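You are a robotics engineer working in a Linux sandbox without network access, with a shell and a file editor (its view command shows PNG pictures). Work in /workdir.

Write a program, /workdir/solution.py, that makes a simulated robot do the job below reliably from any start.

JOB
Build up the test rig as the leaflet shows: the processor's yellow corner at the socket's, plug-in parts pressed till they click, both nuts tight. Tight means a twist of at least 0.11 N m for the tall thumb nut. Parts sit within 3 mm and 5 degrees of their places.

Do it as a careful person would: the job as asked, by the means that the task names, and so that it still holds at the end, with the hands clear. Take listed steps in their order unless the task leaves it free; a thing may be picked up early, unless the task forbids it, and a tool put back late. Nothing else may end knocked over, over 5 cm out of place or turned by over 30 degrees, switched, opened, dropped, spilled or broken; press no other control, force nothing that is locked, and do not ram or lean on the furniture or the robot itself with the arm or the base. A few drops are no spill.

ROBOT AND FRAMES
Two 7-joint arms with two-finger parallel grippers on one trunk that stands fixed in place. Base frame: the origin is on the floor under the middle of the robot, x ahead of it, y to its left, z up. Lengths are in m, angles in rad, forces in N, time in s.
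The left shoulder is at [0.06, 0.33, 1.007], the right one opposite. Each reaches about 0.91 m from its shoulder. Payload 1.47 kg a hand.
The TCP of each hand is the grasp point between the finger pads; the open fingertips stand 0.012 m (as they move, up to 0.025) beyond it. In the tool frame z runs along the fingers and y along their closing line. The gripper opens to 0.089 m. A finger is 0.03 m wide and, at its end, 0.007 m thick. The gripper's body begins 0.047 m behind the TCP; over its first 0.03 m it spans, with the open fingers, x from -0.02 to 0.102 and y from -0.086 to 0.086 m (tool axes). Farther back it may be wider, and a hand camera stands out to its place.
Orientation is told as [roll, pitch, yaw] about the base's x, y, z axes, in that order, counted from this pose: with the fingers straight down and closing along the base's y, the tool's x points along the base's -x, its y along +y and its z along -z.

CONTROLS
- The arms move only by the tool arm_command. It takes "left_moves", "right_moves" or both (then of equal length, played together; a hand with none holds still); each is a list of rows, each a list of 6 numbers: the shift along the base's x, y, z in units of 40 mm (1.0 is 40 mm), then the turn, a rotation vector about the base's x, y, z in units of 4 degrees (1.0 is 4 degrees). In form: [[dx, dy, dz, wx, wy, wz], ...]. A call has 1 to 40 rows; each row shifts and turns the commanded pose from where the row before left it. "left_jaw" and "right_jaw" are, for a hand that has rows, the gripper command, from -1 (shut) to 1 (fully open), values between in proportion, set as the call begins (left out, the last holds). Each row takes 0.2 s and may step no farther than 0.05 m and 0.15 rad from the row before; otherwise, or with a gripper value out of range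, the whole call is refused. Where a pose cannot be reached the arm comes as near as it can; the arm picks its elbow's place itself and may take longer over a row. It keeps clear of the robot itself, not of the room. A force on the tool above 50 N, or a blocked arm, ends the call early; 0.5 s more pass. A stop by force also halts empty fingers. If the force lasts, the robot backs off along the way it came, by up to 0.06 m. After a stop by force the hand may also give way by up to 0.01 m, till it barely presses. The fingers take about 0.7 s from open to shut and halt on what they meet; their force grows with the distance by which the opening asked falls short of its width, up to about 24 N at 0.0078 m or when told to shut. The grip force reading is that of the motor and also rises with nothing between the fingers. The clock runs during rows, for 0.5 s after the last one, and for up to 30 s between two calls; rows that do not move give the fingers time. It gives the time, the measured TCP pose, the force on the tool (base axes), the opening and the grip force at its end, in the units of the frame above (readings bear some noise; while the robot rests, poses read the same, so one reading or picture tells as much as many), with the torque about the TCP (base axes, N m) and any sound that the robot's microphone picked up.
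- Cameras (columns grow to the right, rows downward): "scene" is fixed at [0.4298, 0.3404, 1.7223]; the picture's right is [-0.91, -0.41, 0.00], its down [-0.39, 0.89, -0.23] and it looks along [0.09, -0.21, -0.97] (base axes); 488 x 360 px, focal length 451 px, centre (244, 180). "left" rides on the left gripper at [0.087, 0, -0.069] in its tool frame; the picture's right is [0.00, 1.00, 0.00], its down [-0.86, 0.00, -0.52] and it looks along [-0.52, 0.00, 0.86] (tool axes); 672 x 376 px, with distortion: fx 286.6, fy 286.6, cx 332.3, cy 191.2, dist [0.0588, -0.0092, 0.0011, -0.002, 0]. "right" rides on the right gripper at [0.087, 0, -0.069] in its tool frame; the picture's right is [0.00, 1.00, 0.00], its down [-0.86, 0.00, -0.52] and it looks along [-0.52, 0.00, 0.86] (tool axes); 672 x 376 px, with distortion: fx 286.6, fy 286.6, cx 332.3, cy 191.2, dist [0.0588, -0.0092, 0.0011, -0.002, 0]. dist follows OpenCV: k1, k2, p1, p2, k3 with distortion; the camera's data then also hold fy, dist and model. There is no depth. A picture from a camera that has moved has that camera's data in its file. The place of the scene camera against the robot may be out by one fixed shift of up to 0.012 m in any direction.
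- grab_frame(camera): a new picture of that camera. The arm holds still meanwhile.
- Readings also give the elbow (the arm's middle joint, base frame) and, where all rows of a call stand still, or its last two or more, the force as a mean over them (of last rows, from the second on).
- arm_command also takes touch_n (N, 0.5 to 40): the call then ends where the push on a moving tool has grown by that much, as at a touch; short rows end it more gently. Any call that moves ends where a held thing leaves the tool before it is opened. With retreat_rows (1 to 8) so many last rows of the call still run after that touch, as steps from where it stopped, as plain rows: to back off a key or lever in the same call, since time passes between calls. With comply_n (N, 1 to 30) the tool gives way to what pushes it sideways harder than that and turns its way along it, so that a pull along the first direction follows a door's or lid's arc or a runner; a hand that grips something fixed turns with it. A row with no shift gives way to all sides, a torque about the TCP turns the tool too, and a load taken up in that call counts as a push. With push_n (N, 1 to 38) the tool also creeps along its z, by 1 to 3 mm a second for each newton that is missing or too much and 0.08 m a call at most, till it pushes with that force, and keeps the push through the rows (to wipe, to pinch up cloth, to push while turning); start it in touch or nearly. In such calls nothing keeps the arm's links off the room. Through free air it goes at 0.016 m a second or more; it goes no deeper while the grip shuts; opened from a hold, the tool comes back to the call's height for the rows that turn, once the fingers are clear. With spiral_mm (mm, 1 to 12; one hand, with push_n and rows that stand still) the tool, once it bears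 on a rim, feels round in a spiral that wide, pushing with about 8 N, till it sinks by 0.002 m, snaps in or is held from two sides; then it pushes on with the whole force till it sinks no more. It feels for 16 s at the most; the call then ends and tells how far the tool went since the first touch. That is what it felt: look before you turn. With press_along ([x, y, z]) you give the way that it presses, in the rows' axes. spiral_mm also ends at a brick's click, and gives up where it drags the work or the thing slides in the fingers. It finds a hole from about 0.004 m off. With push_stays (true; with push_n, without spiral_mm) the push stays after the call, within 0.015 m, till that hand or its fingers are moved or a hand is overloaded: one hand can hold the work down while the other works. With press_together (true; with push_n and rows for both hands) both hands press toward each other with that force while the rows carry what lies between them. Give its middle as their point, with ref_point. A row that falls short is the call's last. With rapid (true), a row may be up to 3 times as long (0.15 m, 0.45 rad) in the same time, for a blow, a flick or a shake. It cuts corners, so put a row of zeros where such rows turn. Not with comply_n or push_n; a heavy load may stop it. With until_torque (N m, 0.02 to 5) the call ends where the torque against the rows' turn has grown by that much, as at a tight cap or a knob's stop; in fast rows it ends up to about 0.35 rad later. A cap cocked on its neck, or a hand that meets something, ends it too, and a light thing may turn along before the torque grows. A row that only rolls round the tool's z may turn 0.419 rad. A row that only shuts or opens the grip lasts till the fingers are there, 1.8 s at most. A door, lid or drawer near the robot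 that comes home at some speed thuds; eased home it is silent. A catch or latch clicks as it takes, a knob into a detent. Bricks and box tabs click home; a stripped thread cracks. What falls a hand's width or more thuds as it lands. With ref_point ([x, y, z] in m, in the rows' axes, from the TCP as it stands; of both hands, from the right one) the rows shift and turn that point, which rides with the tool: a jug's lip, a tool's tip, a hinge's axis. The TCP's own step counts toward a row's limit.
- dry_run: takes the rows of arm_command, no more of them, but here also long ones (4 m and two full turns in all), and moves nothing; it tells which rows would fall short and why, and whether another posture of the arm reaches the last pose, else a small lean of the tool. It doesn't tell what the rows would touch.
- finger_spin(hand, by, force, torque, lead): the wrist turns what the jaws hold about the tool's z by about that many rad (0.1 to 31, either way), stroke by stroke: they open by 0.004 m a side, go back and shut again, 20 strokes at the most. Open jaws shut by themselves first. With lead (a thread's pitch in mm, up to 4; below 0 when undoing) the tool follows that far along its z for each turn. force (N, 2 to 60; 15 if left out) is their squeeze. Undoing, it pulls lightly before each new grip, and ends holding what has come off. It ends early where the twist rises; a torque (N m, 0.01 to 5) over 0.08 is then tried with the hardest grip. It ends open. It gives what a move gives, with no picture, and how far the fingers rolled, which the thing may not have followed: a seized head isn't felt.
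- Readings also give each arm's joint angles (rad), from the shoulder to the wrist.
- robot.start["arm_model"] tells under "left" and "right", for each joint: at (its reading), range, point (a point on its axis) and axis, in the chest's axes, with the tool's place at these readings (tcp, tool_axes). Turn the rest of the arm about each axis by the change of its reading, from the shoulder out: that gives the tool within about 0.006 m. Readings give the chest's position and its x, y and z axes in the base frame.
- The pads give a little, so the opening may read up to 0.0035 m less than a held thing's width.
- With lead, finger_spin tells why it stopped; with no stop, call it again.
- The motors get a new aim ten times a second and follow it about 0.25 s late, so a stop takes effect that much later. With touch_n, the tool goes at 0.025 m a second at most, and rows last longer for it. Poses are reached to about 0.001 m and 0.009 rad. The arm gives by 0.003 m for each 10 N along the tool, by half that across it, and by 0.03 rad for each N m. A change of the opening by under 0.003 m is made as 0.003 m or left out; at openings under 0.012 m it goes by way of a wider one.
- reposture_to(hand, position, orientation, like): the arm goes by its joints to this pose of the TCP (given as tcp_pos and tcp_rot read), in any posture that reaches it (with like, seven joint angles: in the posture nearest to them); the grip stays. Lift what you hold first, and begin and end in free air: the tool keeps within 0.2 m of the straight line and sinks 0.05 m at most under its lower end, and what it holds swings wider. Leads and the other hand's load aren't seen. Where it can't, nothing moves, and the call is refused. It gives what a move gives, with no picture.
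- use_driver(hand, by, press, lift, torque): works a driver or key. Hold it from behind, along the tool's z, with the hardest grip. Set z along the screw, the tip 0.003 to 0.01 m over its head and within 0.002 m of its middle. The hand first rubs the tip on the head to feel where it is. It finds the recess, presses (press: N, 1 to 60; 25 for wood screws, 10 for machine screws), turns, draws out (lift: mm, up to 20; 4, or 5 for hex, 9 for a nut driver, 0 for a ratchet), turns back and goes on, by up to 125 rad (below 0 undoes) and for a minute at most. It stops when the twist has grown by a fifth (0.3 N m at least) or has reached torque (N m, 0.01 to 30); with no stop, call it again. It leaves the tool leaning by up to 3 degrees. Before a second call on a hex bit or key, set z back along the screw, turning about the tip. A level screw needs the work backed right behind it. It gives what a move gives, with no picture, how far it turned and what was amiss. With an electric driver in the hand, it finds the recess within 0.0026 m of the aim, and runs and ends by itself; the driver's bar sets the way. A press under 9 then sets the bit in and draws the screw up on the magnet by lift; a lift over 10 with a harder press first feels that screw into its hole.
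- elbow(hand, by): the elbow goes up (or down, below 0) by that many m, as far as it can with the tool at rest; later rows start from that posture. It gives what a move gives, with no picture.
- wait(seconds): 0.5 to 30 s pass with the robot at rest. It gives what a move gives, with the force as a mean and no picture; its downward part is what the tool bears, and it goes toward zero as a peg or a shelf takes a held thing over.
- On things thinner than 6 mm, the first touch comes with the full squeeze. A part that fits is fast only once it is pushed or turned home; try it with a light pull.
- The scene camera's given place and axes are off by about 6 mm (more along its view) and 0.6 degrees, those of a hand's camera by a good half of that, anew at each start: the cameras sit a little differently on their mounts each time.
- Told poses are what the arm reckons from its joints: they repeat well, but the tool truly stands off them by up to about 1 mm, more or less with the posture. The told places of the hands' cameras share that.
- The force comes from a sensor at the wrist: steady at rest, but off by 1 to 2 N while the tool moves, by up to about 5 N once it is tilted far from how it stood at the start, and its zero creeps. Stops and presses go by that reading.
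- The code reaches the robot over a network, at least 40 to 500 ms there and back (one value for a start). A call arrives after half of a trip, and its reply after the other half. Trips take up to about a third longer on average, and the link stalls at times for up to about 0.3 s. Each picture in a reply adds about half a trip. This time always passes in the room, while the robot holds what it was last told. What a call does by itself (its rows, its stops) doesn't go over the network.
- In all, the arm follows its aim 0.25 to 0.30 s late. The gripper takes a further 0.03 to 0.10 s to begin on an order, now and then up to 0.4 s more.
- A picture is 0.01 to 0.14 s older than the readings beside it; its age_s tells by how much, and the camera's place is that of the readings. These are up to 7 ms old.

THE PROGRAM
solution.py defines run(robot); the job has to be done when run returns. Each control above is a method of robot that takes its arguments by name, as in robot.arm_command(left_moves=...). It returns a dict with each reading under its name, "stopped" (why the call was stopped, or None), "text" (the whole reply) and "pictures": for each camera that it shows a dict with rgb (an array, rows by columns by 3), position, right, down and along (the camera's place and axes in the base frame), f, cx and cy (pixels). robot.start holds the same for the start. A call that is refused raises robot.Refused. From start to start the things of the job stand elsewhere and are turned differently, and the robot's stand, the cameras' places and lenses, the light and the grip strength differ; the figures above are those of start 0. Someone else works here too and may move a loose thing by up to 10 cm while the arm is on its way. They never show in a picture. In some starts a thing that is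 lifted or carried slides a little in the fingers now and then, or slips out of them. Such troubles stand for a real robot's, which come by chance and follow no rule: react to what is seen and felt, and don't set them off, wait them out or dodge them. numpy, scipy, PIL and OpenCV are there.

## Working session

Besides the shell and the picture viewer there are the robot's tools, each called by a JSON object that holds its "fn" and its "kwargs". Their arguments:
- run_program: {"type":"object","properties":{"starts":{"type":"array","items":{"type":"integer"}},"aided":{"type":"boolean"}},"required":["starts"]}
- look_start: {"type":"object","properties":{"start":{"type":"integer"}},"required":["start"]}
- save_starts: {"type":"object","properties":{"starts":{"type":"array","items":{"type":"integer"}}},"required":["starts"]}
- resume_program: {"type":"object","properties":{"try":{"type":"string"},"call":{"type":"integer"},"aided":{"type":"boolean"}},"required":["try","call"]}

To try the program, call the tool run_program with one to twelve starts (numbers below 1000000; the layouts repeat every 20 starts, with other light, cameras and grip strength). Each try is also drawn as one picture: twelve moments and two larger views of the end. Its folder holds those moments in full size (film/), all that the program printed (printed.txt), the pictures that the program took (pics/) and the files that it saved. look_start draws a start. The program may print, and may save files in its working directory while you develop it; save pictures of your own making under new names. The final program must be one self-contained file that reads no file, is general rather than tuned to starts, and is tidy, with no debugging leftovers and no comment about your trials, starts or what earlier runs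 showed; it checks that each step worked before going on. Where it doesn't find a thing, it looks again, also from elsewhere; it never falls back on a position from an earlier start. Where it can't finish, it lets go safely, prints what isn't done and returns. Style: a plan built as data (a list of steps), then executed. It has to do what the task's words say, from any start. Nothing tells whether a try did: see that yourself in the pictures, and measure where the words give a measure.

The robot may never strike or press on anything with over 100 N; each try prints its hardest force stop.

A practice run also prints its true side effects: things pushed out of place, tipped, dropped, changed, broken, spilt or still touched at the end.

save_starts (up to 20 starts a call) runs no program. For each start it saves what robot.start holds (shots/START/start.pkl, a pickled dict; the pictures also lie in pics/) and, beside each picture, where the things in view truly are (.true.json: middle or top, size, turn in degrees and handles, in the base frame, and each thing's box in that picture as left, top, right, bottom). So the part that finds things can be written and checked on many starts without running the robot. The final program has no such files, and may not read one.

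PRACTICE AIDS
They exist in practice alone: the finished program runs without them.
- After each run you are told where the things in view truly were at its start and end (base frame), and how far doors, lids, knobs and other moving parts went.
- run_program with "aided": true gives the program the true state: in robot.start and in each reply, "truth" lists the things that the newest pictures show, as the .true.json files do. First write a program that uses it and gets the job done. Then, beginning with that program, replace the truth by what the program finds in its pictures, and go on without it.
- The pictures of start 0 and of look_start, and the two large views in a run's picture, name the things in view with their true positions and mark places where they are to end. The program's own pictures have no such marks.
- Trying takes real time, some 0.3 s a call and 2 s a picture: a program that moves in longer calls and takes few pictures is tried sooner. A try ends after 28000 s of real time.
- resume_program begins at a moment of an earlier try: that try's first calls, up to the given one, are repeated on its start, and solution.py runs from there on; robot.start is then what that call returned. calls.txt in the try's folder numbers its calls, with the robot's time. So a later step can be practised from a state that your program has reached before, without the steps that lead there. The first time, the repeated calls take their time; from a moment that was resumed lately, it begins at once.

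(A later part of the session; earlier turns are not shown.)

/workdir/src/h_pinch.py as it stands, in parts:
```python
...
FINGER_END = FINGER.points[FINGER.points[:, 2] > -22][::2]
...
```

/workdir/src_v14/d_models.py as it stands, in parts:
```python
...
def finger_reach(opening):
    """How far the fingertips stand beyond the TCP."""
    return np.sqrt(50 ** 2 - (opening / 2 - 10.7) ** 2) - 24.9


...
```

```bash
cd /workdir && cat src/i_bench.py; cat dev/y6.py dev/y4.py dev/ld.py dev/drop.py
```

```text
# ---------------------------------------------------------------- what is where

FIRST_LOOKS = ((500, 50), (350, 50), (650, 50), (500, 250))  # where the rig is looked for
GRID = np.array([(x, y, 0) for x in range(-150, 151, 10) for y in range(-140, 141, 10)], float)


def outlook(arm, place):
    """A pose from which the arm's camera looks down on a place on the table."""
    way = np.r_[place, TABLE_Z] - arm.kinematics.shoulder
    for nearer in (0, 0.1, 0.2, 0.3):
        for lean in (31, 15, 0, -15):
            tool = tool_pose((0, 0, 0), 180 + np.arctan2(way[1], way[0]) / DEG / 2, lean)
            camera = tool @ CAMERA_MOUNT
            tool = shifted(tool, np.r_[place - nearer * way[:2], TABLE_Z] - 400 * camera[:3, 2] - camera[:3, 3])
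            if arm.reaches(tool):
                return tool
    raise Trouble("a place on the table cannot be looked at")


def levelled(thing):
    """The pose in which a thing would lie flat on the table."""
    up = thing.pose[2, :3]
    axis = np.round(up / np.abs(up).max() / 1.999)
    pose = thing.pose @ frame(axes=rotation(np.cross(axis, up)))
    return on_table(thing.shape, shifted(pose, thing.middle - apply(pose, thing.shape.middle)))


def calibrate(arm, rig, views, with_fingers):
    """Finds how a camera sits on its hand, from views of the rig and, once that is roughly known, of its fingers."""
    reaches = (3, 2) if with_fingers else (16, 8, 4, 2)
    on_rig, on_fingers = [], []
    for view in views:
        view.pose, whole_hand = view.tool @ arm.mount, view.fingers
        on_rig.append(fit([rig], [view], [], (6, 6, 6, 1, 1, 2), rig.pose, reaches))
        view.fingers = whole_hand[2:]
        on_fingers.append(fit(whole_hand[:2], [view], [rig], (2, 2, 2, 0.3, 0.3, 0.3), view.tool, (5, 3, 2)))
        view.fingers = whole_hand
    if min(seen.quality for seen in on_rig) < 0.5:
        raise Trouble("the rig is not where it was seen")

    def misfit(seen, motion, about):
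        weights = np.linalg.cholesky(seen.information + 1e-6 * np.eye(6)).T
        return weights @ (untwist(inverse(about) @ motion @ about) - seen.change)

    def residuals(unknown):
        mount, (x, y, z, yaw), slack = arm.mount @ twist(unknown[:6]), unknown[6:10], unknown[10:].reshape(-1, 6)
        rig_motion = rig.pose @ at(x, y, z, yaw) @ inverse(rig.pose)
        terms = [unknown[:6] / (5, 5, 5, 0.01, 0.01, 0.01), [z / 0.5], *slack / (0.15, 0.15, 0.15, 1e-3, 1e-3, 1e-3)]
        for view, rig_seen, fingers_seen, error in zip(views, on_rig, on_fingers, slack):
            terms.append(misfit(rig_seen, view.pose @ inverse(view.tool @ twist(error) @ mount) @ rig_motion, rig.pose))
            if with_fingers:
                terms.append(np.arcsinh(0.3 * misfit(fingers_seen, view.pose @ inverse(view.tool @ mount), view.tool)))
        return np.concatenate(terms)

    unknown = least_squares(residuals, np.zeros(10 + 6 * len(views)), x_scale="jac").x
    arm.mount = arm.mount @ twist(unknown[:6])
    rig.pose = rig.pose @ at(*unknown[6:8], 0, unknown[9])


class Bench:
    """Both arms, and the things on the table as they were last seen."""

    def __init__(self, robot):
        self.link = Link(robot)
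        left, right = self.arms = [Arm(self.link, side) for side in ("left", "right")]
        left.other, right.other = right, left
        self.rig, *pads = [Thing(name, shape, at(z=TABLE_Z), lost=True)
                           for name, shape in (("rig", RIG), ("tray", TRAY), ("holder", HOLDER))]
        self.stores, self.parts = {pad.name: pad for pad in pads}, {}
        for step in PLAN:
            store = self.stores.get(step.store)
            pose = store.pose @ step.stored if store else on_table(step.shape, step.stored)
            self.parts[step.name] = Thing(step.name, step.shape, pose, store, lost=not store)
        self.things = [self.rig, *pads, *self.parts.values()]
        self.easel = self.table_corner = None
        self.overviews = []

    def base_of(self, thing):
        return self.base_of(thing.on) if isinstance(thing.on, Thing) else thing

    def group(self, base):
        return [thing for thing in self.things if self.base_of(thing) is base and (thing is base or not thing.lost)]

    def besides(self, *things):
        return [thing for thing in self.things if thing not in things and not (thing.lost or self.base_of(thing).lost)]

    def held_by(self, arm):
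        return [thing for thing in self.things if thing.on is arm]

    # ------------------------------------------------------------ getting about

    def rise(self, arm, extra=0.0):
        goal = overhead(arm, raised(arm.pose, extra), moved(self.in_hand(arm), at(z=extra)))
        if goal[2, 3] - arm.pose[2, 3] > 8:
            try:
                arm.move(goal)
            except Shortfall:
                arm.move(shifted(goal, 60 * unit((450, 200 * arm.outward, goal[2, 3]) - goal[:3, 3])))

    def in_hand(self, arm):
        """What an arm holds, with its pose brought up to date."""
        held = self.held_by(arm)
        for thing in held:
            thing.pose = arm.pose @ thing.in_tool
        return held

    def park(self, arm):
        if length(gap(arm.pose, arm.parking)[0]) > 30:
            self.rise(arm)
            arm.swing_to(arm.parking)

    def travel(self, arm, goal):
        """Goes to a high pose, over everything, with the other arm out of the way."""
        self.park(arm.other)
        self.rise(arm)
        sag = arm.sag(goal)
        if sag > 8 and arm.reaches(raised(goal, sag)):
            self.rise(arm, sag)
            arm.swing_to(raised(goal, sag))
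            arm.move(goal)
        else:
            arm.swing_to(goal)

    def look(self, arm):
        self.in_hand(arm)
        return arm.look()

    # ------------------------------------------------------------ finding things

    def overview(self, arm, places):
        views = []
        for place in places:
            self.travel(arm, outlook(arm, np.array(place, float)))
            if arm.opening > 30 and not self.held_by(arm):
                arm.grip(20)
            views.append(self.look(arm))
        return views

    def survey(self):
        x, y = self.rig.middle[:2]
        self.overviews = [view for arm in self.arms
                          for view in self.overview(arm, [(x + ahead, y + 130 * arm.outward) for ahead in (-110, 110)])]

    def look_round(self, arm, place, yaws=(90, 180, 270, 0)):
        """Close views of a place on the table from several sides."""
        views, inward = [], unit(np.array([450, 150 * arm.outward]) - place)
        for yaw in yaws:
            for nearer in (0, 40, 80, 120):
                pose = carried(tool_pose((*(place + nearer * inward), TABLE_Z), yaw))
                if arm.reaches(pose) and clearance(pose, 20, [self.easel]) > 0:
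                    self.travel(arm, pose)
                    if arm.opening > 45:
                        arm.grip(20)
                    views.append(self.look(arm))
                    break
        return views

    def nearest_arm(self, place):
        return min(self.arms, key=lambda arm: length(place - arm.kinematics.shoulder[:2]))

    def find(self, base, views, within=np.inf):
        """Searches views for a thing that lies on the table, with all that it bears."""
        group, others = self.group(base), self.besides(*self.group(base))
        origin = at(*base.middle[:2], TABLE_Z)
        allowed = np.linalg.norm(CELLS - base.middle[:2], axis=2) < within
        score, found = search(moved(group, inverse(origin)), views, others, allowed)
        if score > 0.15 and base.lost or score > 0.3 and length(gap(origin, found)[0]) > 8:
            for thing in group:
                thing.pose = found @ inverse(origin) @ thing.pose
            base.lost = False
        return not base.lost

    def find_again(self, base):
        """Looks round the place where a thing was, then over the whole table."""
        place = base.middle[:2]
        if place.any() and self.find(base, self.overview(self.nearest_arm(place), [place - (80, 0), place + (40, 0)]), 180):
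            return True
        self.survey()
        return self.find(base, self.overviews)

    def take_stock(self):
        """Looks over the table for things that have been moved."""
        self.survey()
        for thing in self.besides():
            if thing.on is None and not thing.stray:
                self.find(thing, self.overviews, 130)

    def locator(self, part, place, homes):
        """Looks round a place, with the other arm too if the nearer one gets few views."""
        arm = self.nearest_arm(place)
        views = self.look_round(arm, place)
        if len(views) < 3:
            views += self.look_round(arm.other, place)
        return Locator(part.shape, views, self.besides(part), self.table_corner, homes) if len(views) > 1 else None

    def locate(self, part, homes):
        """Finds a part wherever and however it lies: near its last place, else farther and farther off."""
        last = part.middle[:2]
        tiles = [self.rig.middle[:2] + (x, y) for x in (-130, 80) for y in (-200, 0, 200, 380)]
        for place in (last, *sorted(tiles, key=lambda tile: length(tile - last))):
            if not (locator := self.locator(part, place, homes)):
                continue
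            seen = locator.find(shifted(part.pose, (*(place - last), 0)))
            middle = apply(seen.pose, part.shape.middle)[:2]
            if seen.quality > 0.42 and length(middle - place) > 30:
                locator = self.locator(part, middle, homes) or locator
                seen = max(locator.refine(seen.pose), locator.find(seen.pose))
            if seen.quality > 0.5:
                part.pose = max(seen.pose, on_table(part.shape, seen.pose), key=lambda pose: pose[2, 3])
                part.views, part.lost, part.stray = locator.views, False, True
                return
        raise Impasse("it cannot be found")

    def get_bearings(self):
        """Finds the rig, calibrates both cameras over it and finds everything else."""
        left = self.arms[0]
        for place in FIRST_LOOKS:
            view, = self.overview(left, [place])
            left.even_out(view, GRID + (*place, TABLE_Z), 80)
            if self.find(self.rig, [view]):
                break
        else:
            raise Trouble("the rig cannot be found")
        border = GRID[(np.abs(GRID) > (130, 115, 1)).any(1)]
        for arm in self.arms:
            view, = self.overview(arm, [self.rig.middle[:2]])
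            arm.even_out(view, apply(self.rig.pose, border), 55)
            views = []
            for yaw, opening in ((90, FULL_OPENING), (180, 60), (-90, 30)):
                poses = [tool_pose(apply(self.rig.pose, (-back, 0, 145)), yaw) for back in (0, 40, 80)]
                for pose in [pose for pose in poses if arm.reaches(pose)][:1]:
                    self.travel(arm, pose)
                    arm.grip(opening)
                    views.append(self.look(arm))
            for with_fingers in (False, True):
                calibrate(arm, self.rig, views, with_fingers)
        self.survey()
        behind = np.linalg.norm(CELLS - self.rig.middle[:2] - (250, 0), axis=2) < 120
        (_, foot), = sightings([Thing("leaflet", LEAFLET_FOOT, at())], self.overviews, range(-8, 9, 2), 1, behind)
        self.easel = Thing("easel", EASEL, foot)
        self.table_corner = self.rig.middle[:2] - (225, 310)
        for thing in self.things:
            if thing.lost:
                self.find(thing, self.overviews)

    def track(self, base, view, wide=False):
        """Refines the pose of a thing that lies on the table, with all that it bears."""
        group = self.group(base)
        Fit(levelled(base) @ inverse(base.pose), *[None] * 4).move(group)
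        large = len(group) > 1 or base is self.rig
        spread = (4, 4, 0.7, 0.15, 0.15, 2) if large else (4, 4, 0.3, 0.01, 0.01, 5)
        seen = fit(group, [view], self.besides(*group), spread, reaches=(12, 5, 2) if wide else (5, 2))
        if seen.quality < 0.3:
            base.lost = True
            raise Trouble(f"the {base.name} is not where it was")
        seen.move(group)

    def room(self):
        """How far the bare table reaches round each cell."""
        seen, covered = mosaic(self.overviews, 0)
        bare = np.uint8(covered & (np.abs(sharpened(seen)) < (0.06, 0.08, 0.08)).all(-1))
        for thing in (*self.besides(), self.easel):
            corners = (thing.vertices[:, :2] - AREA[0]) / CELL
            cv2.fillConvexPoly(bare, cv2.convexHull(np.int32(corners[:, ::-1])), 0)
        return cv2.distanceTransform(np.pad(bare, 1), cv2.DIST_L2, 5)[1:-1, 1:-1] * CELL


exec(open('/workdir/dev/y4.py').read().split("if __name__")[0])
P=rel('026_start25',30)
for run in ('022_start45','022_start38'):
    b=state(run,8);st=PLAN[8];part=b.parts[st.name];part.pose=b.stores['holder'].pose@P;part.on=None;part.stray=True
    obstacles=[*b.besides(part),b.easel];way_length=35
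    print(run,heading(b.stores['holder'].pose),part.middle,part.vertices[:,2].min(),part.vertices[:,2].max())
    ground, points = relief(obstacles), apply(part.pose, part.shape.points)
    solid, tips = cv2.erode(ground, np.ones((5, 5))), np.vstack([FINGER_END, FINGER_END * (1, -1, 1)])
    for angle in (75,90,105,255,270,285):
        along = at(*part.middle[:2], 0, angle)
        way, local = along[:3, 0], apply(inverse(along), points)
        blocked = [np.mean(headroom(solid, points + far * way) < -1) for far in np.linspace(0, way_length, 8)]
        for turn in range(0, 180, 90):
            behind = local[np.abs(local[:, 1]) < 19, 0].min() - 19
            tool = along @ tool_pose((behind, 0, finger_reach(0)), turn)
            sweep = np.linspace(0, way_length + (4 if turn % 180 == 0 else 12), 8)[:, None] * way
            floor = 0.7 - headroom(ground, apply(tool, tips) + sweep[:, None]).min()
            bite = local[(np.abs(local[:, 1]) < 6) & (local[:, 0] < 0), 2].max(initial=0) - floor
            tool=raised(tool,floor);poses = [shifted(tool, shift) for shift in sweep[[0, 3, -1]]]
            print(angle,turn,round(max(blocked)-blocked[0],3),round(floor,1),round(bite,1),[round(float(strain(a,overhead(a,tool),poses)),1) for a in b.arms],min(clearance(raised(pose, 2), 0, obstacles) for pose in poses))
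exec(open('/workdir/dev/ld.py').read())
import time
def note(*a): pass
def rel(run,k):
    f=fits(run)[k];T=fthings(f['things'])[0];H=[o for o in fthings(f['others']) if o.name=='holder'][0];return inverse(H.pose)@T.pose
def desc(part,M): return [(a.__name__,r.arm.side[0],round(float(r.cost),1),'w%.1f/%.1f'%(r.width,r.opening),round(np.arccos(-(part.pose@r.grip)[2,2].clip(-1,1))/DEG),r.grip[:3,3].round(),r.grip[:3,2].round(1)) for a,r in M]
def trial(run,k,P):
    b=state(run,k);st=PLAN[k];p=b.parts[st.name];p.pose=b.stores['holder'].pose@P;p.on=None;p.stray=True
    t=time.time()
    try: print(run,k,desc(p,b.moves_for(st,p)),f'{time.time()-t:.0f}s')
    except Exception as e: print(run,k,repr(e))
    return b,p
if __name__=='__main__':
    for a in sys.argv[2:]:
        src,k=a.split('#');P=rel(src.replace(':','_start'),int(k));print(a,P[:3,3],rotation_vector(P)/DEG)
        for run in ('022_start44','022_start45','022_start38'): trial(run,int(sys.argv[1]),P)
import glob,pickle,sys
for f in sorted(glob.glob('/workdir/src/[a-z]_*.py')): exec(compile(open(f).read(),f,'exec'))
from sh import grid,up
np.set_printoptions(suppress=True,precision=2,linewidth=170)
def data5():
    L=pickle.load(open('/workdir/runs/005_start11/log.pkl','rb'));V=[]
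    M={h:pickle.load(open(f'/workdir/dev/mount_{h}.pkl','rb')) for h in('left','right')};k={'left':0,'right':0}
    for p in L:
        h=p['hand'];d=M[h][0]
        if p['tag']=='rig': d=M[h][1][k[h]];k[h]+=1
        v=View(p,p['tool'],p['opening'],CAMERA_MOUNT@twist(np.r_[d[:3],d[3:]/1000]),np.array([1.06,1.02,1.005] if h=='left' else [1.04,1.037,1.05]));v.tag=p['tag'];v.tool=p['tool'];v.opening=p['opening'];v.hand=h;v.fingers=fingers(p["tool"],p["opening"]);V.append(v)
    return V
def ortho(V,T,xs,ys,z,s,gridmm=10):
    X,Y=np.meshgrid(np.arange(xs[1],xs[0],-s),np.arange(ys[1],ys[0],-s),indexing='ij')
    P=apply(T,np.stack([X,Y,np.full_like(X,z)],-1));st=[]
    for v in V:
        px=v.project(P);im=cv2.remap(v.image,px.astype(np.float32),None,cv2.INTER_CUBIC);im[~v.inside(px)]=np.nan
        im[(px[...,1]>235)&(np.abs(np.abs(px[...,0]-332)-130)<50)]=np.nan;st.append(im)
    import warnings;warnings.simplefilter('ignore')
    im=np.nan_to_num(np.nanmedian(st,0));im=np.ascontiguousarray((255*np.clip(im/255,0,1)**0.65).astype(np.uint8))
    for x in range(int(np.ceil(xs[0]/gridmm))*gridmm,int(xs[1])+1,gridmm):
        r=int(round((xs[1]-x)/s));cv2.putText(im,str(x),(0,r-2),0,0.4,(255,255,0),1)
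        for y in range(int(np.ceil(ys[0]/gridmm))*gridmm,int(ys[1])+1,gridmm):
            c=int(round((ys[1]-y)/s));cv2.circle(im,(c,r),1,(255,0,255),-1);cv2.putText(im,str(y),(c-10,10),0,0.4,(255,255,0),1)
    return im
def crops(V,c,r,n=6,size=330,g=0.65):
    out=[]
    for k,v in enumerate(V):
        p=v.project(np.array(c,float));d=length(v.pose[:3,3]-c);q=r/d*v.focal*1.15
        if not v.inside(p,q*0.4) or (p[1]>245 and abs(abs(p[0]-332)-140)<55): continue
        M=np.array([[-size/2/q,0,size/2+p[0]*size/2/q],[0,-size/2/q,size/2+p[1]*size/2/q]])
        im=cv2.warpAffine((255*(v.image/255)**g).astype(np.uint8),M,(size,size),flags=cv2.INTER_CUBIC)
        cv2.putText(im,str(k),(3,14),0,0.5,(255,255,0),1);out.append((d,im))
    out.sort(key=lambda t:t[0]);out=[o[1] for o in out[:n]]
    return out+[np.zeros((size,size,3))]*(n-len(out))
def world5():
    TP=at(379.5,183.3,740,2.31);TT=at(275,-206.8,740)
    L=[('rig',RIG,at(380.5,-30.3,740,-3.22)),('holder',HOLDER,TP),('tray',TRAY,TT),('long',LONG_SINK,at(409.46,-288.7,746,5.5)@turned(y=90)),('square',SQUARE_SINK,at(538.14,-195.5,740,-4.6)),
    ('cpu',PROCESSOR,TT@at(0,0,18)),('cooler',COOLER,at(359.6,-214.1,740,1.33)),('nut',NUT,at(254.7,-257.6,748)),('nut2',NUT,at(293,-293.7,748)),('fan',FAN,at(475.4,-222.2,740,11.45)),
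    ('m1',MEMORY,TP@at(-20,0,8)),('m2',MEMORY,TP@at(22,0,8)),('beeper',BEEPER,TP@at(-120,43,8)),('start',STARTER,TP@at(-120,-37,8)),('display',DISPLAY,TP@at(-70.2,43,8)@turned(y=-1.5)),('clock',CLOCK,TP@at(-70.2,-37,8)@turned(y=-1)),
    ('gfx',GRAPHICS,TP@at(120,6,8)@turned(y=-1.8)),('net',NETWORK,TP@at(68.2,38,8)@turned(y=-2)),('flash',FLASH,TP@at(68.2,-47,8)@turned(y=-1.7))]
    return [Thing(*l) for l in L]
def fits(run): return pickle.load(open(f'/workdir/runs/{run}/fits.pkl','rb'))
def fview(run,v):
    (p,a),pose=v;p=dict(p,rgb=cv2.imread(f"/workdir/runs/{run}/p{p['n']}.png")[...,::-1]);w=View(p,*a);w.pose=pose;w.n=p['n'];return w
def fthings(L): return [Thing(n,globals()[s],p) for n,s,p in L]
def crop(v,c,r,size=400,things=(),others=(),g=0.7,col=(0,255,255)):
    p=v.project(np.array(c,float));d=length(v.pose[:3,3]-c);q=r/d*v.focal;k=size/2/q
    M=np.array([[k,0,size/2-p[0]*k],[0,k,size/2-p[1]*k]])
    im=cv2.warpAffine((255*np.clip(v.image/255,0,1)**g).astype(np.uint8),M,(size,size),flags=cv2.INTER_CUBIC)
    for t in things:
        e=Edges(v,t,[o for o in (*things,*others) if o is not t],2)
        if len(e.points):
            for x in e.pixels@M[:,:2].T+M[:,2]: cv2.circle(im,tuple(int(round(a)) for a in x),1,col,-1)
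    cv2.putText(im,str(getattr(v,'n','')),(3,14),0,0.5,(255,255,0),1);return im
def show(ims,cols,name='/workdir/v/o.png'):
    ims=list(ims)+[np.zeros_like(ims[0])]*(-len(ims)%cols)
    cv2.imwrite(name,np.vstack([np.hstack(ims[i:i+cols]) for i in range(0,len(ims),cols)])[...,::-1])
def fshow(run,ks,r=40,size=330,both=True):
    F=fits(run);out=[]
    for k in ks:
        f=F[k];v=fview(run,f['views'][0]);T=moved(fthings(f['things']),f['motion'])
        if both: out.append(crop(v,T[0].middle,r,size))
        out.append(crop(v,T[0].middle,r,size,T,fthings(f['others'])))
    return out
class _U(pickle.Unpickler):
    def persistent_load(s,k): return globals().get(k)
def state(run,k):
    b=_U(open(f'/workdir/runs/{run}/state{k}.pkl','rb')).load()[0]
    for v in b.overviews: v.image=v.image.astype(np.float32)
    b.arms[0].other,b.arms[1].other=b.arms[::-1];b.stores={t.name:t for t in b.things[1:3]}
    for a in b.arms: a.kinematics.other_shoulder=a.kinematics.shoulder[:2]*(1,-1)+(20,70*a.outward)
    return b
def spotmap(b):
    seen,cov=mosaic(b.overviews,0);sh=sharpened(seen)
    im=np.clip(128+seen*200,0,255).astype(np.uint8);im2=np.clip(128+sh*600,0,255).astype(np.uint8)
    for c,p in free_spots(b.room()): cv2.circle(im,tuple(int(a) for a in ((p-AREA[0])/CELL)[::-1]),16,(255,0,0),1)
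    return np.ascontiguousarray(im[::-1,::-1]),np.ascontiguousarray(im2[::-1,::-1])
def cases(run): return pickle.load(open(f'/workdir/runs/{run}/cases.pkl','rb'))
def truth_of(c):
    st=PLAN[c['step']];name=dict(processor='test processor',cooler='processor cooler').get(st.name,st.name.replace('first ','').replace('second ',''))
    m=[t for t in c.get('truth',[]) if name in t['name']]
    if len(m)>1:
        k=[t for t in fthings(c['things']) if t.shape is st.shape]
        if k: m=[max(m,key=lambda t:length(np.array(t['centre'])*1000-k[0].middle))]
    p=apply(c['last'],st.shape.middle)
    return min(m,key=lambda t:length(np.array(t['centre'])[:2]*1000-p[:2])) if m else None
def allcases(pat='011'):
    import os
    for d in sorted(glob.glob(f'/workdir/runs/{pat}*/cases.pkl')):
        run=d.split('/')[-2]
        for c in cases(run):
            if 'views' in c: yield run,c

# ======== dev: deliberate drops, to practise the recovery
import re as _re
_DROP = [None]
_bring = Bench.travel
def _dbring(b, part, target, _b=Builder.bring):
    if _DROP[0] is None: return _b(b, part, target)
    rng, _DROP[0] = _DROP[0], None; arm = part.on; b.rise(arm)
    f = rng.choice([0, rng.uniform(0.05, 0.8)], p=[0.5, 0.5])
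    end = carried(target @ inverse(part.in_tool), [Thing('p', part.shape, target)]); start = arm.pose
    if f and arm.reaches(end):
        mid = arm.kinematics.forward(arm.reading('joint angles') * (1 - f) + f * arm.kinematics.posture(end))[0]
        mid = raised(mid, start[2, 3] - mid[2, 3])
        if arm.reaches(mid): b.travel(arm, mid)
    else: arm.move(raised(start, -rng.uniform(10, 50)))
    way = (end[:3, 3] - start[:3, 3]) if f else UP
    arm.command(rows_between(arm.pose, shifted(arm.pose, 30 * unit(way)), 8), **{f'{arm.side}_jaw': float(np.clip(2 * (arm.opening + 22) / FULL_OPENING - 1, -1, 1))}); arm.aim = arm.pose
    if rng.uniform() < 0.2: part.misses = (at(999, 999, 999),) * 5
    raise Trouble('DELIBERATE DROP')
Builder.bring = _dbring
def _run(robot):
    b = Builder(robot); b.get_bearings()
    start = int(_re.search(r'start(\d+)', _os.getcwd()).group(1)); rng = np.random.default_rng(start)
    for k in @STEPS@:
        step = PLAN[abs(k) % 100]; _DROP[0] = rng if 0 <= k < 100 else None
        try: b.carry_out(step)
        except (Trouble, Impasse) as t:
            print('FAILED', step.name, t)
            try: b.withdraw(step)
            except Trouble as t: print('withdraw', t)
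        finally: _pk.dump(_FITS, open('fits.pkl', 'wb'))
    b.withdraw(step)
```

```bash
cd /workdir && cat src/f_stray.py src/f_search.py; python dev/y6.py
```

```text
# ---------------------------------------------------------------- finding a part in any attitude

DIRECTIONS = Rotation.random(4000, random_state=0).apply(UP)
DIRECTIONS = cv2.kmeans(np.float32(DIRECTIONS), 110, None, (cv2.TERM_CRITERIA_MAX_ITER, 20, 0), 1, cv2.KMEANS_PP_CENTERS)[2]


def likeness(one, other, tolerances):
    """How alike two contrasts are, from 0 to 1; their three parts lie along the first axis."""
    return np.exp(sum((a - b) ** 2 * np.float32(-0.5 / tolerance ** 2) for a, b, tolerance in zip(one, other, tolerances)))


class Portraits:
    """How a shape looks from all directions: points on it and, every fourth, just beside it, with contrasts and weights."""

    COUNT = 240

    def __init__(self, shape, chance):
        self.radius = length(shape.high - shape.low) / 2
        across = np.linspace(-1, 1, 64) * (self.radius + 6) / 220
        pixels = np.stack(np.meshgrid(across, across), -1)
        camera = View({"rgb": np.zeros((1, 1, 3)), "f": 1, "cx": 0, "cy": 0}, FINGERS_DOWN, 0, at(z=-220), 1)
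        rays = np.dstack([pixels, np.ones((64, 64))])
        cell, beside = (across[1] - across[0]) * 220, np.arange(self.COUNT) % 4 == 3
        portraits = []
        for direction in DIRECTIONS:
            attitude = frame(axes=Rotation.align_vectors([UP], [direction])[0].as_matrix())
            colour, depth, owner = camera.render(pixels, [Thing("part", shape, attitude @ at(*-shape.middle))])
            away, nearest = distance_transform_edt(owner < 0, cell, return_indices=True)
            points = apply(inverse(attitude) @ camera.pose, rays * depth[tuple(nearest)][..., None]).reshape(-1, 3)
            chosen = np.where(beside, chance.choice(np.flatnonzero((away > 1.5) & (away < 3 + cell)), self.COUNT),
                              np.resize(chance.permutation(np.flatnonzero(owner == 0)), self.COUNT))
            portraits.append((points[chosen].T, contrast(colour[tuple(nearest)]).reshape(-1, 3)[chosen].T,
                              np.where(beside, -1.5, 1) * (owner == 0).sum() * cell ** 2 / (0.75 * self.COUNT)))
        self.points, self.contrasts, self.weights = (np.array(column, np.float32) for column in zip(*portraits))

    def area(self, camera):
        """That of the outline, seen from a camera whose pose is given about the shape's middle."""
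        return np.maximum(self.weights[(DIRECTIONS @ camera[:3, 3]).argmax()], 0).sum()


class Surprise:
    """What a view shows, without its distortion, and how well the things that are known explain it."""

    SIZE, FOCAL = (560, 300), 230

    def __init__(self, view, things, corner):
        self.to_camera = np.float32(inverse(view.pose))
        lens = np.array([[self.FOCAL, 0, self.SIZE[0] / 2 - 0.5], [0, self.FOCAL, self.SIZE[1] / 2 - 0.5], [0, 0, 1]])
        pixels = cv2.initUndistortRectifyMap(view.lens, view.distortion, None, lens, self.SIZE, cv2.CV_32FC2)[0]
        drawn, depth, _ = view.render(pixels, [*view.fingers, *things])
        seen, drawn = (np.moveaxis(contrast(colours), -1, 0) for colours in (view.sample(pixels), drawn))
        self.seen = seen.reshape(3, -1)
        self.explained = np.max([likeness(seen, np.roll(drawn, shift, (1, 2)), (0.2, 0.13, 0.13))
                                 for shift in ((0, 0), (0, 1), (1, 0), (0, -1), (-1, 0))], 0).ravel()
        floor = [block(*(corner + 15 - way), *(2 * np.abs(way) + (way == 0) * 4000), (TABLE_Z - 1, TABLE_Z), HOLE) for way in np.eye(2) * 500]
        self.explained[view.render(pixels, [Thing("floor", Shape(floor, 500), at())])[2].ravel() == 0] += 0.5
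        self.explained = np.minimum(self.explained, 1)
        self.depth = np.float32(np.pad((depth * view.shows(pixels))[1:-1, 1:-1], 1)).ravel()

    def pixels(self, x, y, z):
        """The flat indices of the pixels for points in the camera's frame, and which points are in sight."""
        scale = self.FOCAL / np.maximum(z, 10)
        column, row = (np.clip(way * scale + size / 2, 0, size - 1).astype(np.int32) for way, size in zip((x, y), self.SIZE))
        indices = row * self.SIZE[0] + column
        return indices, np.maximum(z, 10) < self.depth.take(indices) + 2

    def support(self, indices, contrasts):
        """How much better some contrasts explain pixels than the known things do, from -1 to 1."""
        return likeness(self.seen.take(indices, 1), contrasts, (0.3, 0.27, 0.27)) - self.explained.take(indices)

    def gain(self, portraits, places, attitudes, count):
        """The area that a part would explain, for many places of its middle and attitudes."""
        places, attitudes = np.float32(apply(self.to_camera, places)), self.to_camera[:3, :3] @ np.float32(attitudes)
        which = (np.einsum("nk,nkj->nj", -places, attitudes) @ DIRECTIONS.T).argmax(1)
        indices, in_sight = self.pixels(*(attitudes @ portraits.points[which, :, :count] + places[..., None]).swapaxes(0, 1))
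        support = self.support(indices, portraits.contrasts[which, :, :count].swapaxes(0, 1)) * in_sight
        weights = portraits.weights[which, :count]
        return (np.where(weights > 0, support, np.maximum(support, 0)) * weights).sum(1) * portraits.COUNT / count


def likely_places(portraits, surprises, round_about, corner):
    """The places over the table at which the views agree best on colours of the part that nothing else explains."""
    cells = np.stack(np.meshgrid(*[middle + np.arange(-230, 230, CELL) for middle in round_about]), -1)
    points = np.float32([np.dstack([cells, np.full(cells.shape[:2], TABLE_Z + height)]) for height in range(3, 70, 7)])
    supports = []
    for surprise in surprises:
        every = np.arange(len(surprise.depth))
        support = np.max([surprise.support(every, colour) for colour in portraits.contrasts[::4, :, 0]], 0)
        indices, in_sight = surprise.pixels(*np.moveaxis(apply(surprise.to_camera, points), -1, 0))
        supports.append(support.take(indices) * in_sight)
    width = 0.25 * portraits.radius / CELL
    blobs = np.array([cv2.GaussianBlur(agreed, (0, 0), width) - 0.8 * cv2.GaussianBlur(agreed, (0, 0), 3 * width)
                      for agreed in np.maximum(np.mean(supports, 0) - 0.5 * np.std(supports, 0), 0)])
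    blobs *= (cells > corner).all(-1) / (1 + (np.linalg.norm(cells - round_about, axis=2) / 150) ** 2)
    places = []
    for _ in range(10):
        places.append(points[np.unravel_index(blobs.argmax(), blobs.shape)])
        blobs[:, np.linalg.norm(cells - places[-1][:2], axis=2) < 0.8 * portraits.radius] = -1
    return places


def distinct(poses, count):
    """The first poses that differ from all before them."""
    chosen = []
    for pose in poses:
        if all(length(pose[:3, 3] - other[:3, 3]) > 6 or (pose[:3, :3] * other[:3, :3]).sum() < 2.8 for other in chosen):
            chosen.append(pose)
            if len(chosen) == count:
                break
    return chosen


def relief(things):
    """The height of the table and of what stands on it, in cells of 1 mm."""
    heights = np.full(np.int32(AREA[1] - AREA[0]), TABLE_Z, np.float32)
    for corners in sorted((apply(thing.pose, prism.corners) for thing in things for prism in thing.shape.prisms),
                          key=lambda corners: corners[:, 2].max()):
        cv2.fillConvexPoly(heights, cv2.convexHull(np.int32(corners[:, 1::-1] - AREA[0, ::-1])), corners[:, 2].max())
    return heights


def headroom(ground, points):
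    """How far points are over a relief."""
    cells = np.clip(points[..., :2] - AREA[0], 0, np.array(ground.shape) - 1).astype(int)
    return points[..., 2] - ground[cells[..., 0], cells[..., 1]]


@dataclass(order=True)
class Sighting:
    score: float
    quality: float
    pose: np.ndarray = field(compare=False)


class Locator:
    """Finds a part that may lie anyhow, among known things, in some views. It moves frames at the part's middle.

    `homes` are the part's poses in its pocket and its seat, which the relief of the things does not show.
    """

    TURNS = [at(), turned(x=180), turned(y=180), *[at(yaw=yaw) for yaw in (45, 90, 135, 180, 270)]]
    FACES = [at(), turned(x=180), turned(x=90), turned(x=-90), turned(y=90), turned(y=-90)]

    def __init__(self, shape, views, others, corner, homes):
        self.shape, self.views, self.others, self.corner, self.homes = shape, views, others, corner, homes
        self.chance = np.random.default_rng(0)
        self.portraits = Portraits(shape, self.chance)
        self.surprises = [Surprise(view, others, corner) for view in views]
        self.widened, self.narrowed, self.solid = (change(relief(others), np.ones((size, size)))  # slots are not solid
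                                                   for change, size in ((cv2.dilate, 5), (cv2.erode, 5), (cv2.erode, 15)))
        self.surface = np.vstack([shape.vertices - shape.middle, *self.portraits.points[:, :, :48:4].swapaxes(1, 2)])

    def gains(self, poses, count):
        return np.mean([surprise.gain(self.portraits, poses[:, :3, 3], poses[:, :3, :3], count)
                        for surprise in self.surprises], 0)

    def improve(self, poses, spreads, count=Portraits.COUNT, freedom=1, tries=20):
        """Takes the best of some random steps from each pose, again and again; returns the best pose first."""
        for spread in spreads:
            layout = (len(poses), tries, 6)
            steps = spread * self.chance.normal(size=layout) * self.chance.uniform(0.2, 1, layout) * freedom
            steps[:, 0] = 0
            near = np.repeat(poses, tries, 0)
            near[:, :3, 3] += steps[..., :3].reshape(-1, 3) * (4 + 0.3 * self.portraits.radius)
            near[:, :3, :3] = Rotation.from_rotvec(steps[..., 3:].reshape(-1, 3)).as_matrix() @ near[:, :3, :3]
            gains = self.gains(near, count).reshape(-1, tries)
            poses = near[gains.argmax(1) + tries * np.arange(len(poses))]
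        return poses[np.argsort(-gains.max(1))]

    def rest_heights(self, poses, ground):
        """How high the part's middle would be if it were lowered from each pose onto the ground."""
        points = self.surface @ poses[:, :3, :3].transpose(0, 2, 1) + poses[:, None, :3, 3]
        return poses[:, 2, 3] - headroom(ground, points).min(1)

    def toppled(self, pose, steps):
        """The pose after the part has been let tip, by some steps of 3 degrees, as long as that lowers it."""
        tips = [np.eye(3), *[rotation(3 * DEG * np.array([np.cos(way), np.sin(way), 0])) for way in np.arange(16) * np.pi / 8]]
        for _ in range(steps):
            near = np.array([frame(pose[:3, 3], tip @ pose[:3, :3]) for tip in tips])
            heights = self.rest_heights(near, self.widened)
            pose = raised(near[heights.argmin()], heights.min() - pose[2, 3])
        return pose

    def fitted(self, pose):
        """The nearest pose that fits the edges, with how strongly edges, colours and gravity speak for it."""
        part = Thing("part", self.shape, pose @ at(*-self.shape.middle))
        seen = fit([part], self.views, self.others, (3, 3, 3, 8, 8, 8), reaches=(6, 3, 2))
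        pose = seen.motion @ pose
        hovers = pose[2, 3] - self.toppled(pose, 6)[2, 3]
        dips, sinks = (self.rest_heights(pose[None], ground)[0] - pose[2, 3] for ground in (self.narrowed, self.solid))
        if any(is_close(seen.motion @ part.pose, home, 4.5, 7) for home in self.homes):
            hovers = dips = sinks = 0
        rests = np.clip(1.35 - 0.25 * max(hovers, dips), 0.3, 1) * np.clip(2 - 0.5 * sinks, 0.05, 1)
        gain = max(self.gains(pose[None], Portraits.COUNT)[0], 1)
        share = gain / np.mean([self.portraits.area(inverse(pose) @ view.pose) for view in self.views])
        score = (seen.quality - 0.4) * seen.count * gain
        sunk = sinks > max(5, 0.09 * self.portraits.radius)
        return Sighting(score * rests if score > 0 else score, 0 if sunk else seen.quality * min(1, share / 0.22), pose)

    def resting_at(self, place, face):
        """Sightings that start from resting on one face, in the headings that suit best."""
        poses = np.array([at(*place, yaw) @ face for yaw in range(0, 360, 45)])
        for spreads in ((0.5, 0.4, 0.3), (0.2, 0.15, 0.1)):
            poses[:, 2, 3] = self.rest_heights(poses, self.narrowed)
            poses = self.improve(poses, spreads, freedom=(1, 1, 0, 0, 0, 0.7))
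        return map(self.fitted, distinct(poses, round(75 / self.portraits.radius)))

    def find(self, last_pose):
        """The best sighting round about the place where the part was last."""
        last = last_pose @ at(*self.shape.middle)
        lying = [at(*place, yaw) @ face for place in likely_places(self.portraits, self.surprises, last[:2, 3], self.corner)
                 for face in self.FACES for yaw in range(0, 360, 45)]
        lying = self.improve(np.array(lying), (0.6, 0.6, 0.5, 0.4, 0.3, 0.2), 60)
        lying = self.improve(np.array(distinct(lying, 40)), np.geomspace(0.4, 0.06, 10))
        fallen = [shifted(last, (x, y, TABLE_Z + height - last[2, 3]))
                  for x in (-20, 0, 20) for y in (-20, 0, 20) for height in range(5, 75, 10)]
        fallen = self.improve(np.array(fallen), np.geomspace(0.25, 0.05, 10))
        homes = [home @ at(*self.shape.middle) for home in self.homes]
        found = [self.fitted(pose) for pose in [last, *homes, *distinct(lying, 7), *distinct(fallen, 3)]]
        if max(found).quality > 0.35:
            found += [seen for face in self.FACES for seen in self.resting_at(max(found).pose[:3, 3], face)]
        found += [self.fitted(self.toppled(pose, 20)) for pose in distinct([seen.pose for seen in sorted(found, reverse=True)], 3)]
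        return self.refine(max(found).pose @ at(*-self.shape.middle))

    def refine(self, pose):
        """The best sighting near a pose; the part is taken to be turned over only if that fits clearly better."""
        best = self.fitted(pose @ at(*self.shape.middle))
        bases = distinct([best.pose, self.toppled(best.pose, 20)], 2)
        turned_over = self.improve(np.vstack([base @ self.TURNS for base in bases])[1:], np.geomspace(0.15, 0.04, 8))
        rival = max(map(self.fitted, turned_over[:9]))
        best = rival if rival.score > best.score + 0.05 * abs(best.score) else best
        best = max(best, *[self.fitted(best.pose @ turned(*tilt)) for tilt in np.r_[np.eye(3), -np.eye(3)] * 7])
        return Sighting(best.score, best.quality, best.pose @ at(*-self.shape.middle))


# ---------------------------------------------------------------- searching the table

CELL = 2.0
AREA = np.array([(160.0, -460.0), (960.0, 560.0)])
CELLS = np.stack(np.meshgrid(*[np.arange(*AREA[:, k], CELL) for k in (0, 1)], indexing="ij"), -1)


def contrast(colours):
    """How colours differ from the table's, in brightness and in two kinds of hue."""
    logs = np.log((colours + 25) / (TABLE_GREY + 25))
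    return (logs @ np.array([(0.2, 0.2, 0.2), (1.4, -1.4, 0), (0.6, 0.6, -1.2)]).T).astype(np.float32)


def mosaic(views, height):
    """The contrast seen from straight above at one height over the table, and where anything was seen."""
    points = np.dstack([CELLS, np.full(CELLS.shape[:2], TABLE_Z + height)])
    total, weights = np.zeros(points.shape, np.float32), np.zeros(points.shape[:2], np.float32)
    for view in views:
        pixels = view.project(points)
        rays = view.pose[:3, 3] - points
        distances = np.linalg.norm(rays, axis=2)
        weight = (rays[..., 2] / distances) ** 14 * (300 / distances) ** 2 * view.shows(pixels)
        total += weight[..., None] * contrast(view.sample(pixels))
        weights += weight
    return total / (weights[..., None] + 1e-12), weights > 1e-4


def top_view(things):
    """The contrast that things show from above, round the base's origin, and which cells they and their border cover."""
    outlines = [(apply(thing.pose, prism.corners), prism.colour) for thing in things for prism in thing.shape.prisms]
    half = int(max(np.hypot(*corners[:, :2].T).max() for corners, _ in outlines) / CELL) + 5
    canvas = np.full((4 * (2 * half + 1),) * 2 + (4,), (*SHADED_TABLE, 0), np.float32)
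    for corners, colour in sorted(outlines, key=lambda outline: outline[0][:, 2].max()):
        pixels = np.round((corners[:, 1::-1] / CELL + half + 0.5) * 4 - 0.5).astype(np.int32)
        cv2.fillConvexPoly(canvas, cv2.convexHull(pixels), (*colour, 1))
    canvas = cv2.resize(canvas, (2 * half + 1,) * 2, interpolation=cv2.INTER_AREA)
    return contrast(canvas[..., :3]), cv2.dilate(np.float32(canvas[..., 3] > 0.2), np.ones((7, 7)))


def sharpened(contrasts):
    """Contrasts with their grain smoothed and the broad shadows and glare taken out."""
    contrasts = cv2.GaussianBlur(contrasts, (0, 0), 0.8)
    contrasts[..., 0] = 1.5 * (contrasts[..., 0] - 0.75 * cv2.GaussianBlur(contrasts[..., 0], (0, 0), 6))
    return contrasts


def sightings(things, views, yaws, count, allowed=True):
    """The best matches for a group of things that is given about the base's origin, as (match, pose of that origin)."""
    corners = apply(things[0].pose, things[0].shape.corners)
    seen = sharpened(mosaic(views, 0.6 * corners[:, 2].max())[0])
    energy = (seen ** 2).sum(2)
    best, best_yaw = np.full(energy.shape, -1.0), np.zeros(energy.shape)
    for yaw in yaws:
        drawn, cover = top_view(moved(things, at(yaw=yaw)))
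        drawn = sharpened(drawn) * cover[..., None]
        shared = sum(cv2.filter2D(seen[..., k], -1, drawn[..., k], borderType=cv2.BORDER_CONSTANT) for k in range(3))
        match = 2 * shared / (cv2.filter2D(energy, -1, cover, borderType=cv2.BORDER_CONSTANT) + (drawn ** 2).sum())
        best_yaw[match > best] = yaw
        best = np.maximum(best, match)
    best, found = np.where(allowed, best, -1), []
    for _ in range(count):
        cell = np.unravel_index(best.argmax(), best.shape)
        found.append((best[cell], at(*CELLS[cell], TABLE_Z, best_yaw[cell])))
        best[np.linalg.norm(CELLS - CELLS[cell], axis=2) < 0.3 * CELL * len(cover)] = -1
    return found


def best_views(views, place, count=2):
    """The views that show a place nearest and most nearly from above."""
    def worth(view):
        ray = view.pose[:3, 3] - place
        return ray[2] / length(ray) ** 2 * view.shows(view.project(place[None, None])).item()

    return [view for view in sorted(views, key=worth, reverse=True)[:count] if worth(view) > 0]


def search(things, views, others, allowed=True):
    """Where on the table a group given about the base's origin is seen, and how surely (0 to 1)."""
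    results = [(0.0, None)]
    steps = int(np.clip(np.hypot(*things[0].vertices[:, :2].T).max(), 18, 60))
    found = [entry for half in (0, 180) for entry in sightings(things, views, half + np.arange(-90, 90, 360 / steps), 3, allowed)]
    for match, origin in sorted(found, key=lambda entry: -entry[0]):
        if match > max(0.25, max(result[0] for result in results)):
            group = moved(things, origin)
            seen = fit(group, best_views(views, group[0].middle), others, (6, 6, 0.01, 0.01, 0.01, 6), reaches=(7, 4, 2))
            results.append((match * seen.quality, seen.motion @ origin))
    return max(results, key=lambda result: result[0])


022_start45 -3.7073837820999676 [542.08 183.83 751.48] 748.2534674378135 755.0751836877628
75 0 0.166 751.9 2.7 [0.1, 0.4] -0.012510083817119266
75 90 0.166 758.9 -4.2 [0.1, 0.3] -0.5013263570896015
90 0 0.0 725.1 29.3 [0.1, 0.3] -4.581763446580339
90 90 0.0 728.7 25.6 [0.1, 0.3] -2.1254100140595256
105 0 0.027 730.8 23.4 [0.1, 0.4] -3.8777742014827936
105 90 0.027 730.8 23.4 [0.1, 0.4] -14.6834171955677
255 0 0.012 730.8 23.4 [0.1, inf] -3.684125685261165
255 90 0.012 730.8 23.4 [inf, inf] -3.6952952176191047
270 0 0.0 725.1 29.9 [0.1, inf] -7.378355322006046
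270 90 0.0 725.1 29.9 [inf, inf] -1.4862535208083045
285 0 0.243 759.1 -4.1 [0.1, inf] -3.3318583031705202
285 90 0.243 759.1 -4.1 [0.3, inf] -2.4303147648842582
022_start38 -1.187006883142662 [411.35 291.44 751.24] 747.9540892442184 754.7998523390293
75 0 0.194 751.7 2.8 [0.1, 1.2] -2.215496211977438
75 90 0.194 759.9 -5.4 [0.1, 0.6] -2.0349470458955246
90 0 0.0 724.9 29.3 [0.1, 0.7] -5.259268915371763
90 90 0.0 724.9 29.3 [0.1, 0.6] -5.259268915371763
105 0 0.027 730.6 23.3 [0.1, 0.6] -3.8832793927890634
105 90 0.027 730.6 23.3 [0.1, 0.6] -11.514197324442478
255 0 0.019 730.6 23.3 [0.1, inf] -3.558208340021679
255 90 0.019 730.6 23.3 [0.8, inf] -3.5900538101319626
270 0 0.0 724.9 29.7 [0.1, inf] -5.515091519275101
270 90 0.0 724.9 29.7 [inf, inf] -1.0660282564889485
285 0 0.243 754.1 0.7 [0.1, inf] -3.4361090144097943
285 90 0.243 758.9 -4.1 [inf, inf] -2.4271498762155943
```

```bash
cd /workdir && cat dev/ed.py && python - <<'E'
import re
p='src/h_pinch.py';s=open(p).read()
s=s.replace("""    solid, tips = cv2.erode(ground, np.ones((5, 5))), np.vstack([FINGER_END, FINGER_END * (1, -1, 1)])
""","""    solid = cv2.erode(ground, np.ones((5, 5)))
    tips = np.vstack([FINGER_END, FINGER_END * (1, -1, 1)]) + (0, 0, finger_reach(0))
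""")
open(p,'w').write(s)
p='dev/y6.py';s=open(p).read()
s=s.replace("np.vstack([FINGER_END, FINGER_END * (1, -1, 1)])","np.vstack([FINGER_END, FINGER_END * (1, -1, 1)])+(0,0,finger_reach(0))")
open(p,'w').write(s)
E
python dev/y6.py; python dev/y4.py 8 '026:25#30'; grep -n "tips" src_v12/h_pinch.py | tail -5;  grep -n "tips" src_v13/h_pinch.py | tail -5
```

```text
def sub(f,*pairs):
    f='/workdir/'+f;s=open(f).read()
    for a,b in zip(pairs[::2],pairs[1::2]):
        assert s.count(a)==1,(f,s.count(a),a);s=s.replace(a,b)
    open(f,'w').write(s)
def between(f,a,b,new):
    f='/workdir/'+f;s=open(f).read();i=s.index(a);j=s.index(b,i+1) if b else len(s)
    open(f,'w').write(s[:i]+new+s[j:])
022_start45 -3.7073837820999676 [542.08 183.83 751.48] 748.2534674378135 755.0751836877628
75 0 0.166 775.9 -21.2 [0.1, 0.4] 2.701335089667964
75 90 0.166 782.8 -28.2 [0.1, 0.3] 1.8657698544589265
90 0 0.0 749.0 5.3 [0.1, 0.3] 3.078221243681287
90 90 0.0 752.7 1.7 [0.1, 0.3] 1.8687834223332853
105 0 0.027 754.7 -0.6 [0.1, 0.4] 0.8462366098261782
105 90 0.027 754.7 -0.6 [0.1, 0.4] 0.43291562588558463
255 0 0.012 754.7 -0.5 [0.1, inf] 2.9725297299384463
255 90 0.012 754.7 -0.5 [inf, inf] 2.927572374463966
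270 0 0.0 749.0 5.9 [0.1, inf] 3.3115068073568636
270 90 0.0 749.0 5.9 [inf, inf] 1.0365922453964451
285 0 0.243 783.1 -28.0 [0.1, inf] 2.734149482434577
285 90 0.243 783.1 -28.0 [0.3, inf] 2.7047030007950283
022_start38 -1.187006883142662 [411.35 291.44 751.24] 747.9540892442184 754.7998523390293
75 0 0.194 775.7 -21.2 [0.1, 1.2] 2.7018929929374735
75 90 0.194 783.9 -29.4 [0.1, 0.6] 2.719750828319138
90 0 0.0 748.8 5.4 [0.1, 0.7] 3.045691801697558
90 90 0.0 748.8 5.4 [0.1, 0.6] 2.6300111203810594
105 0 0.027 754.6 -0.6 [0.1, 0.6] 2.696172844579724
105 90 0.027 754.6 -0.6 [0.1, 0.6] 0.43084037046060075
255 0 0.019 754.6 -0.7 [0.1, inf] 3.0592157441031302
255 90 0.019 754.6 -0.7 [0.8, inf] 3.018852155610875
270 0 0.0 748.8 5.8 [0.1, inf] 3.4119937029092853
270 90 0.0 748.8 5.8 [inf, inf] 3.084087295053962
285 0 0.243 778.1 -23.3 [0.1, inf] 0.8093565941583734
285 90 0.243 782.8 -28.0 [inf, inf] 2.709827155680294
026:25#30 [-28.04   0.25  11.68] [ -1.08 -89.17  -1.27]
022_start44 8 [('take', 'l', 16.5, 'w26.8/31.8', 0, array([ 26., -68.,  21.]), array([-1.,  0., -0.])), ('hand_over', 'l', 16.5, 'w26.8/31.8', 0, array([ 26., -68.,  21.]), array([-1.,  0., -0.])), ('install', 'r', 1.1, 'w5.7/15.7', 89, array([-0., -1., 42.]), array([ 0.,  0., -1.]))] 5s
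022_start45 8 [('take', 'l', 18.6, 'w26.8/31.8', 0, array([ 26., -72.,  21.]), array([-1.,  0., -0.])), ('hand_over', 'l', 18.6, 'w26.8/31.8', 0, array([ 26., -72.,  21.]), array([-1.,  0., -0.])), ('install', 'r', 1.2, 'w5.7/15.7', 89, array([-0., -1., 42.]), array([ 0.,  0., -1.]))] 4s
022_start38 8 [('push_aside', 'l', 12.5, 'w0.0/0.0', 0, array([22., 86., 21.]), array([-1.,  0., -0.]))] 5s
40:            tips = np.vstack([FINGER_END * (1, way, 1) + (0, end + way * step, 0)
42:            room = np.minimum.accumulate(headroom(ground, apply(axes, tips) + levels[run, None, None] * axes[:3, 2]).min(1))
40:            tips = np.vstack([FINGER_END * (1, way, 1) + (0, end + way * step, 0)
42:            room = np.minimum.accumulate(headroom(ground, apply(axes, tips) + levels[run, None, None] * axes[:3, 2]).min(1))
184:    solid, tips = cv2.erode(ground, np.ones((5, 5))), np.vstack([FINGER_END, FINGER_END * (1, -1, 1)])
194:            floor = 0.7 - headroom(ground, apply(tool, tips) + sweep[:, None]).min()
```

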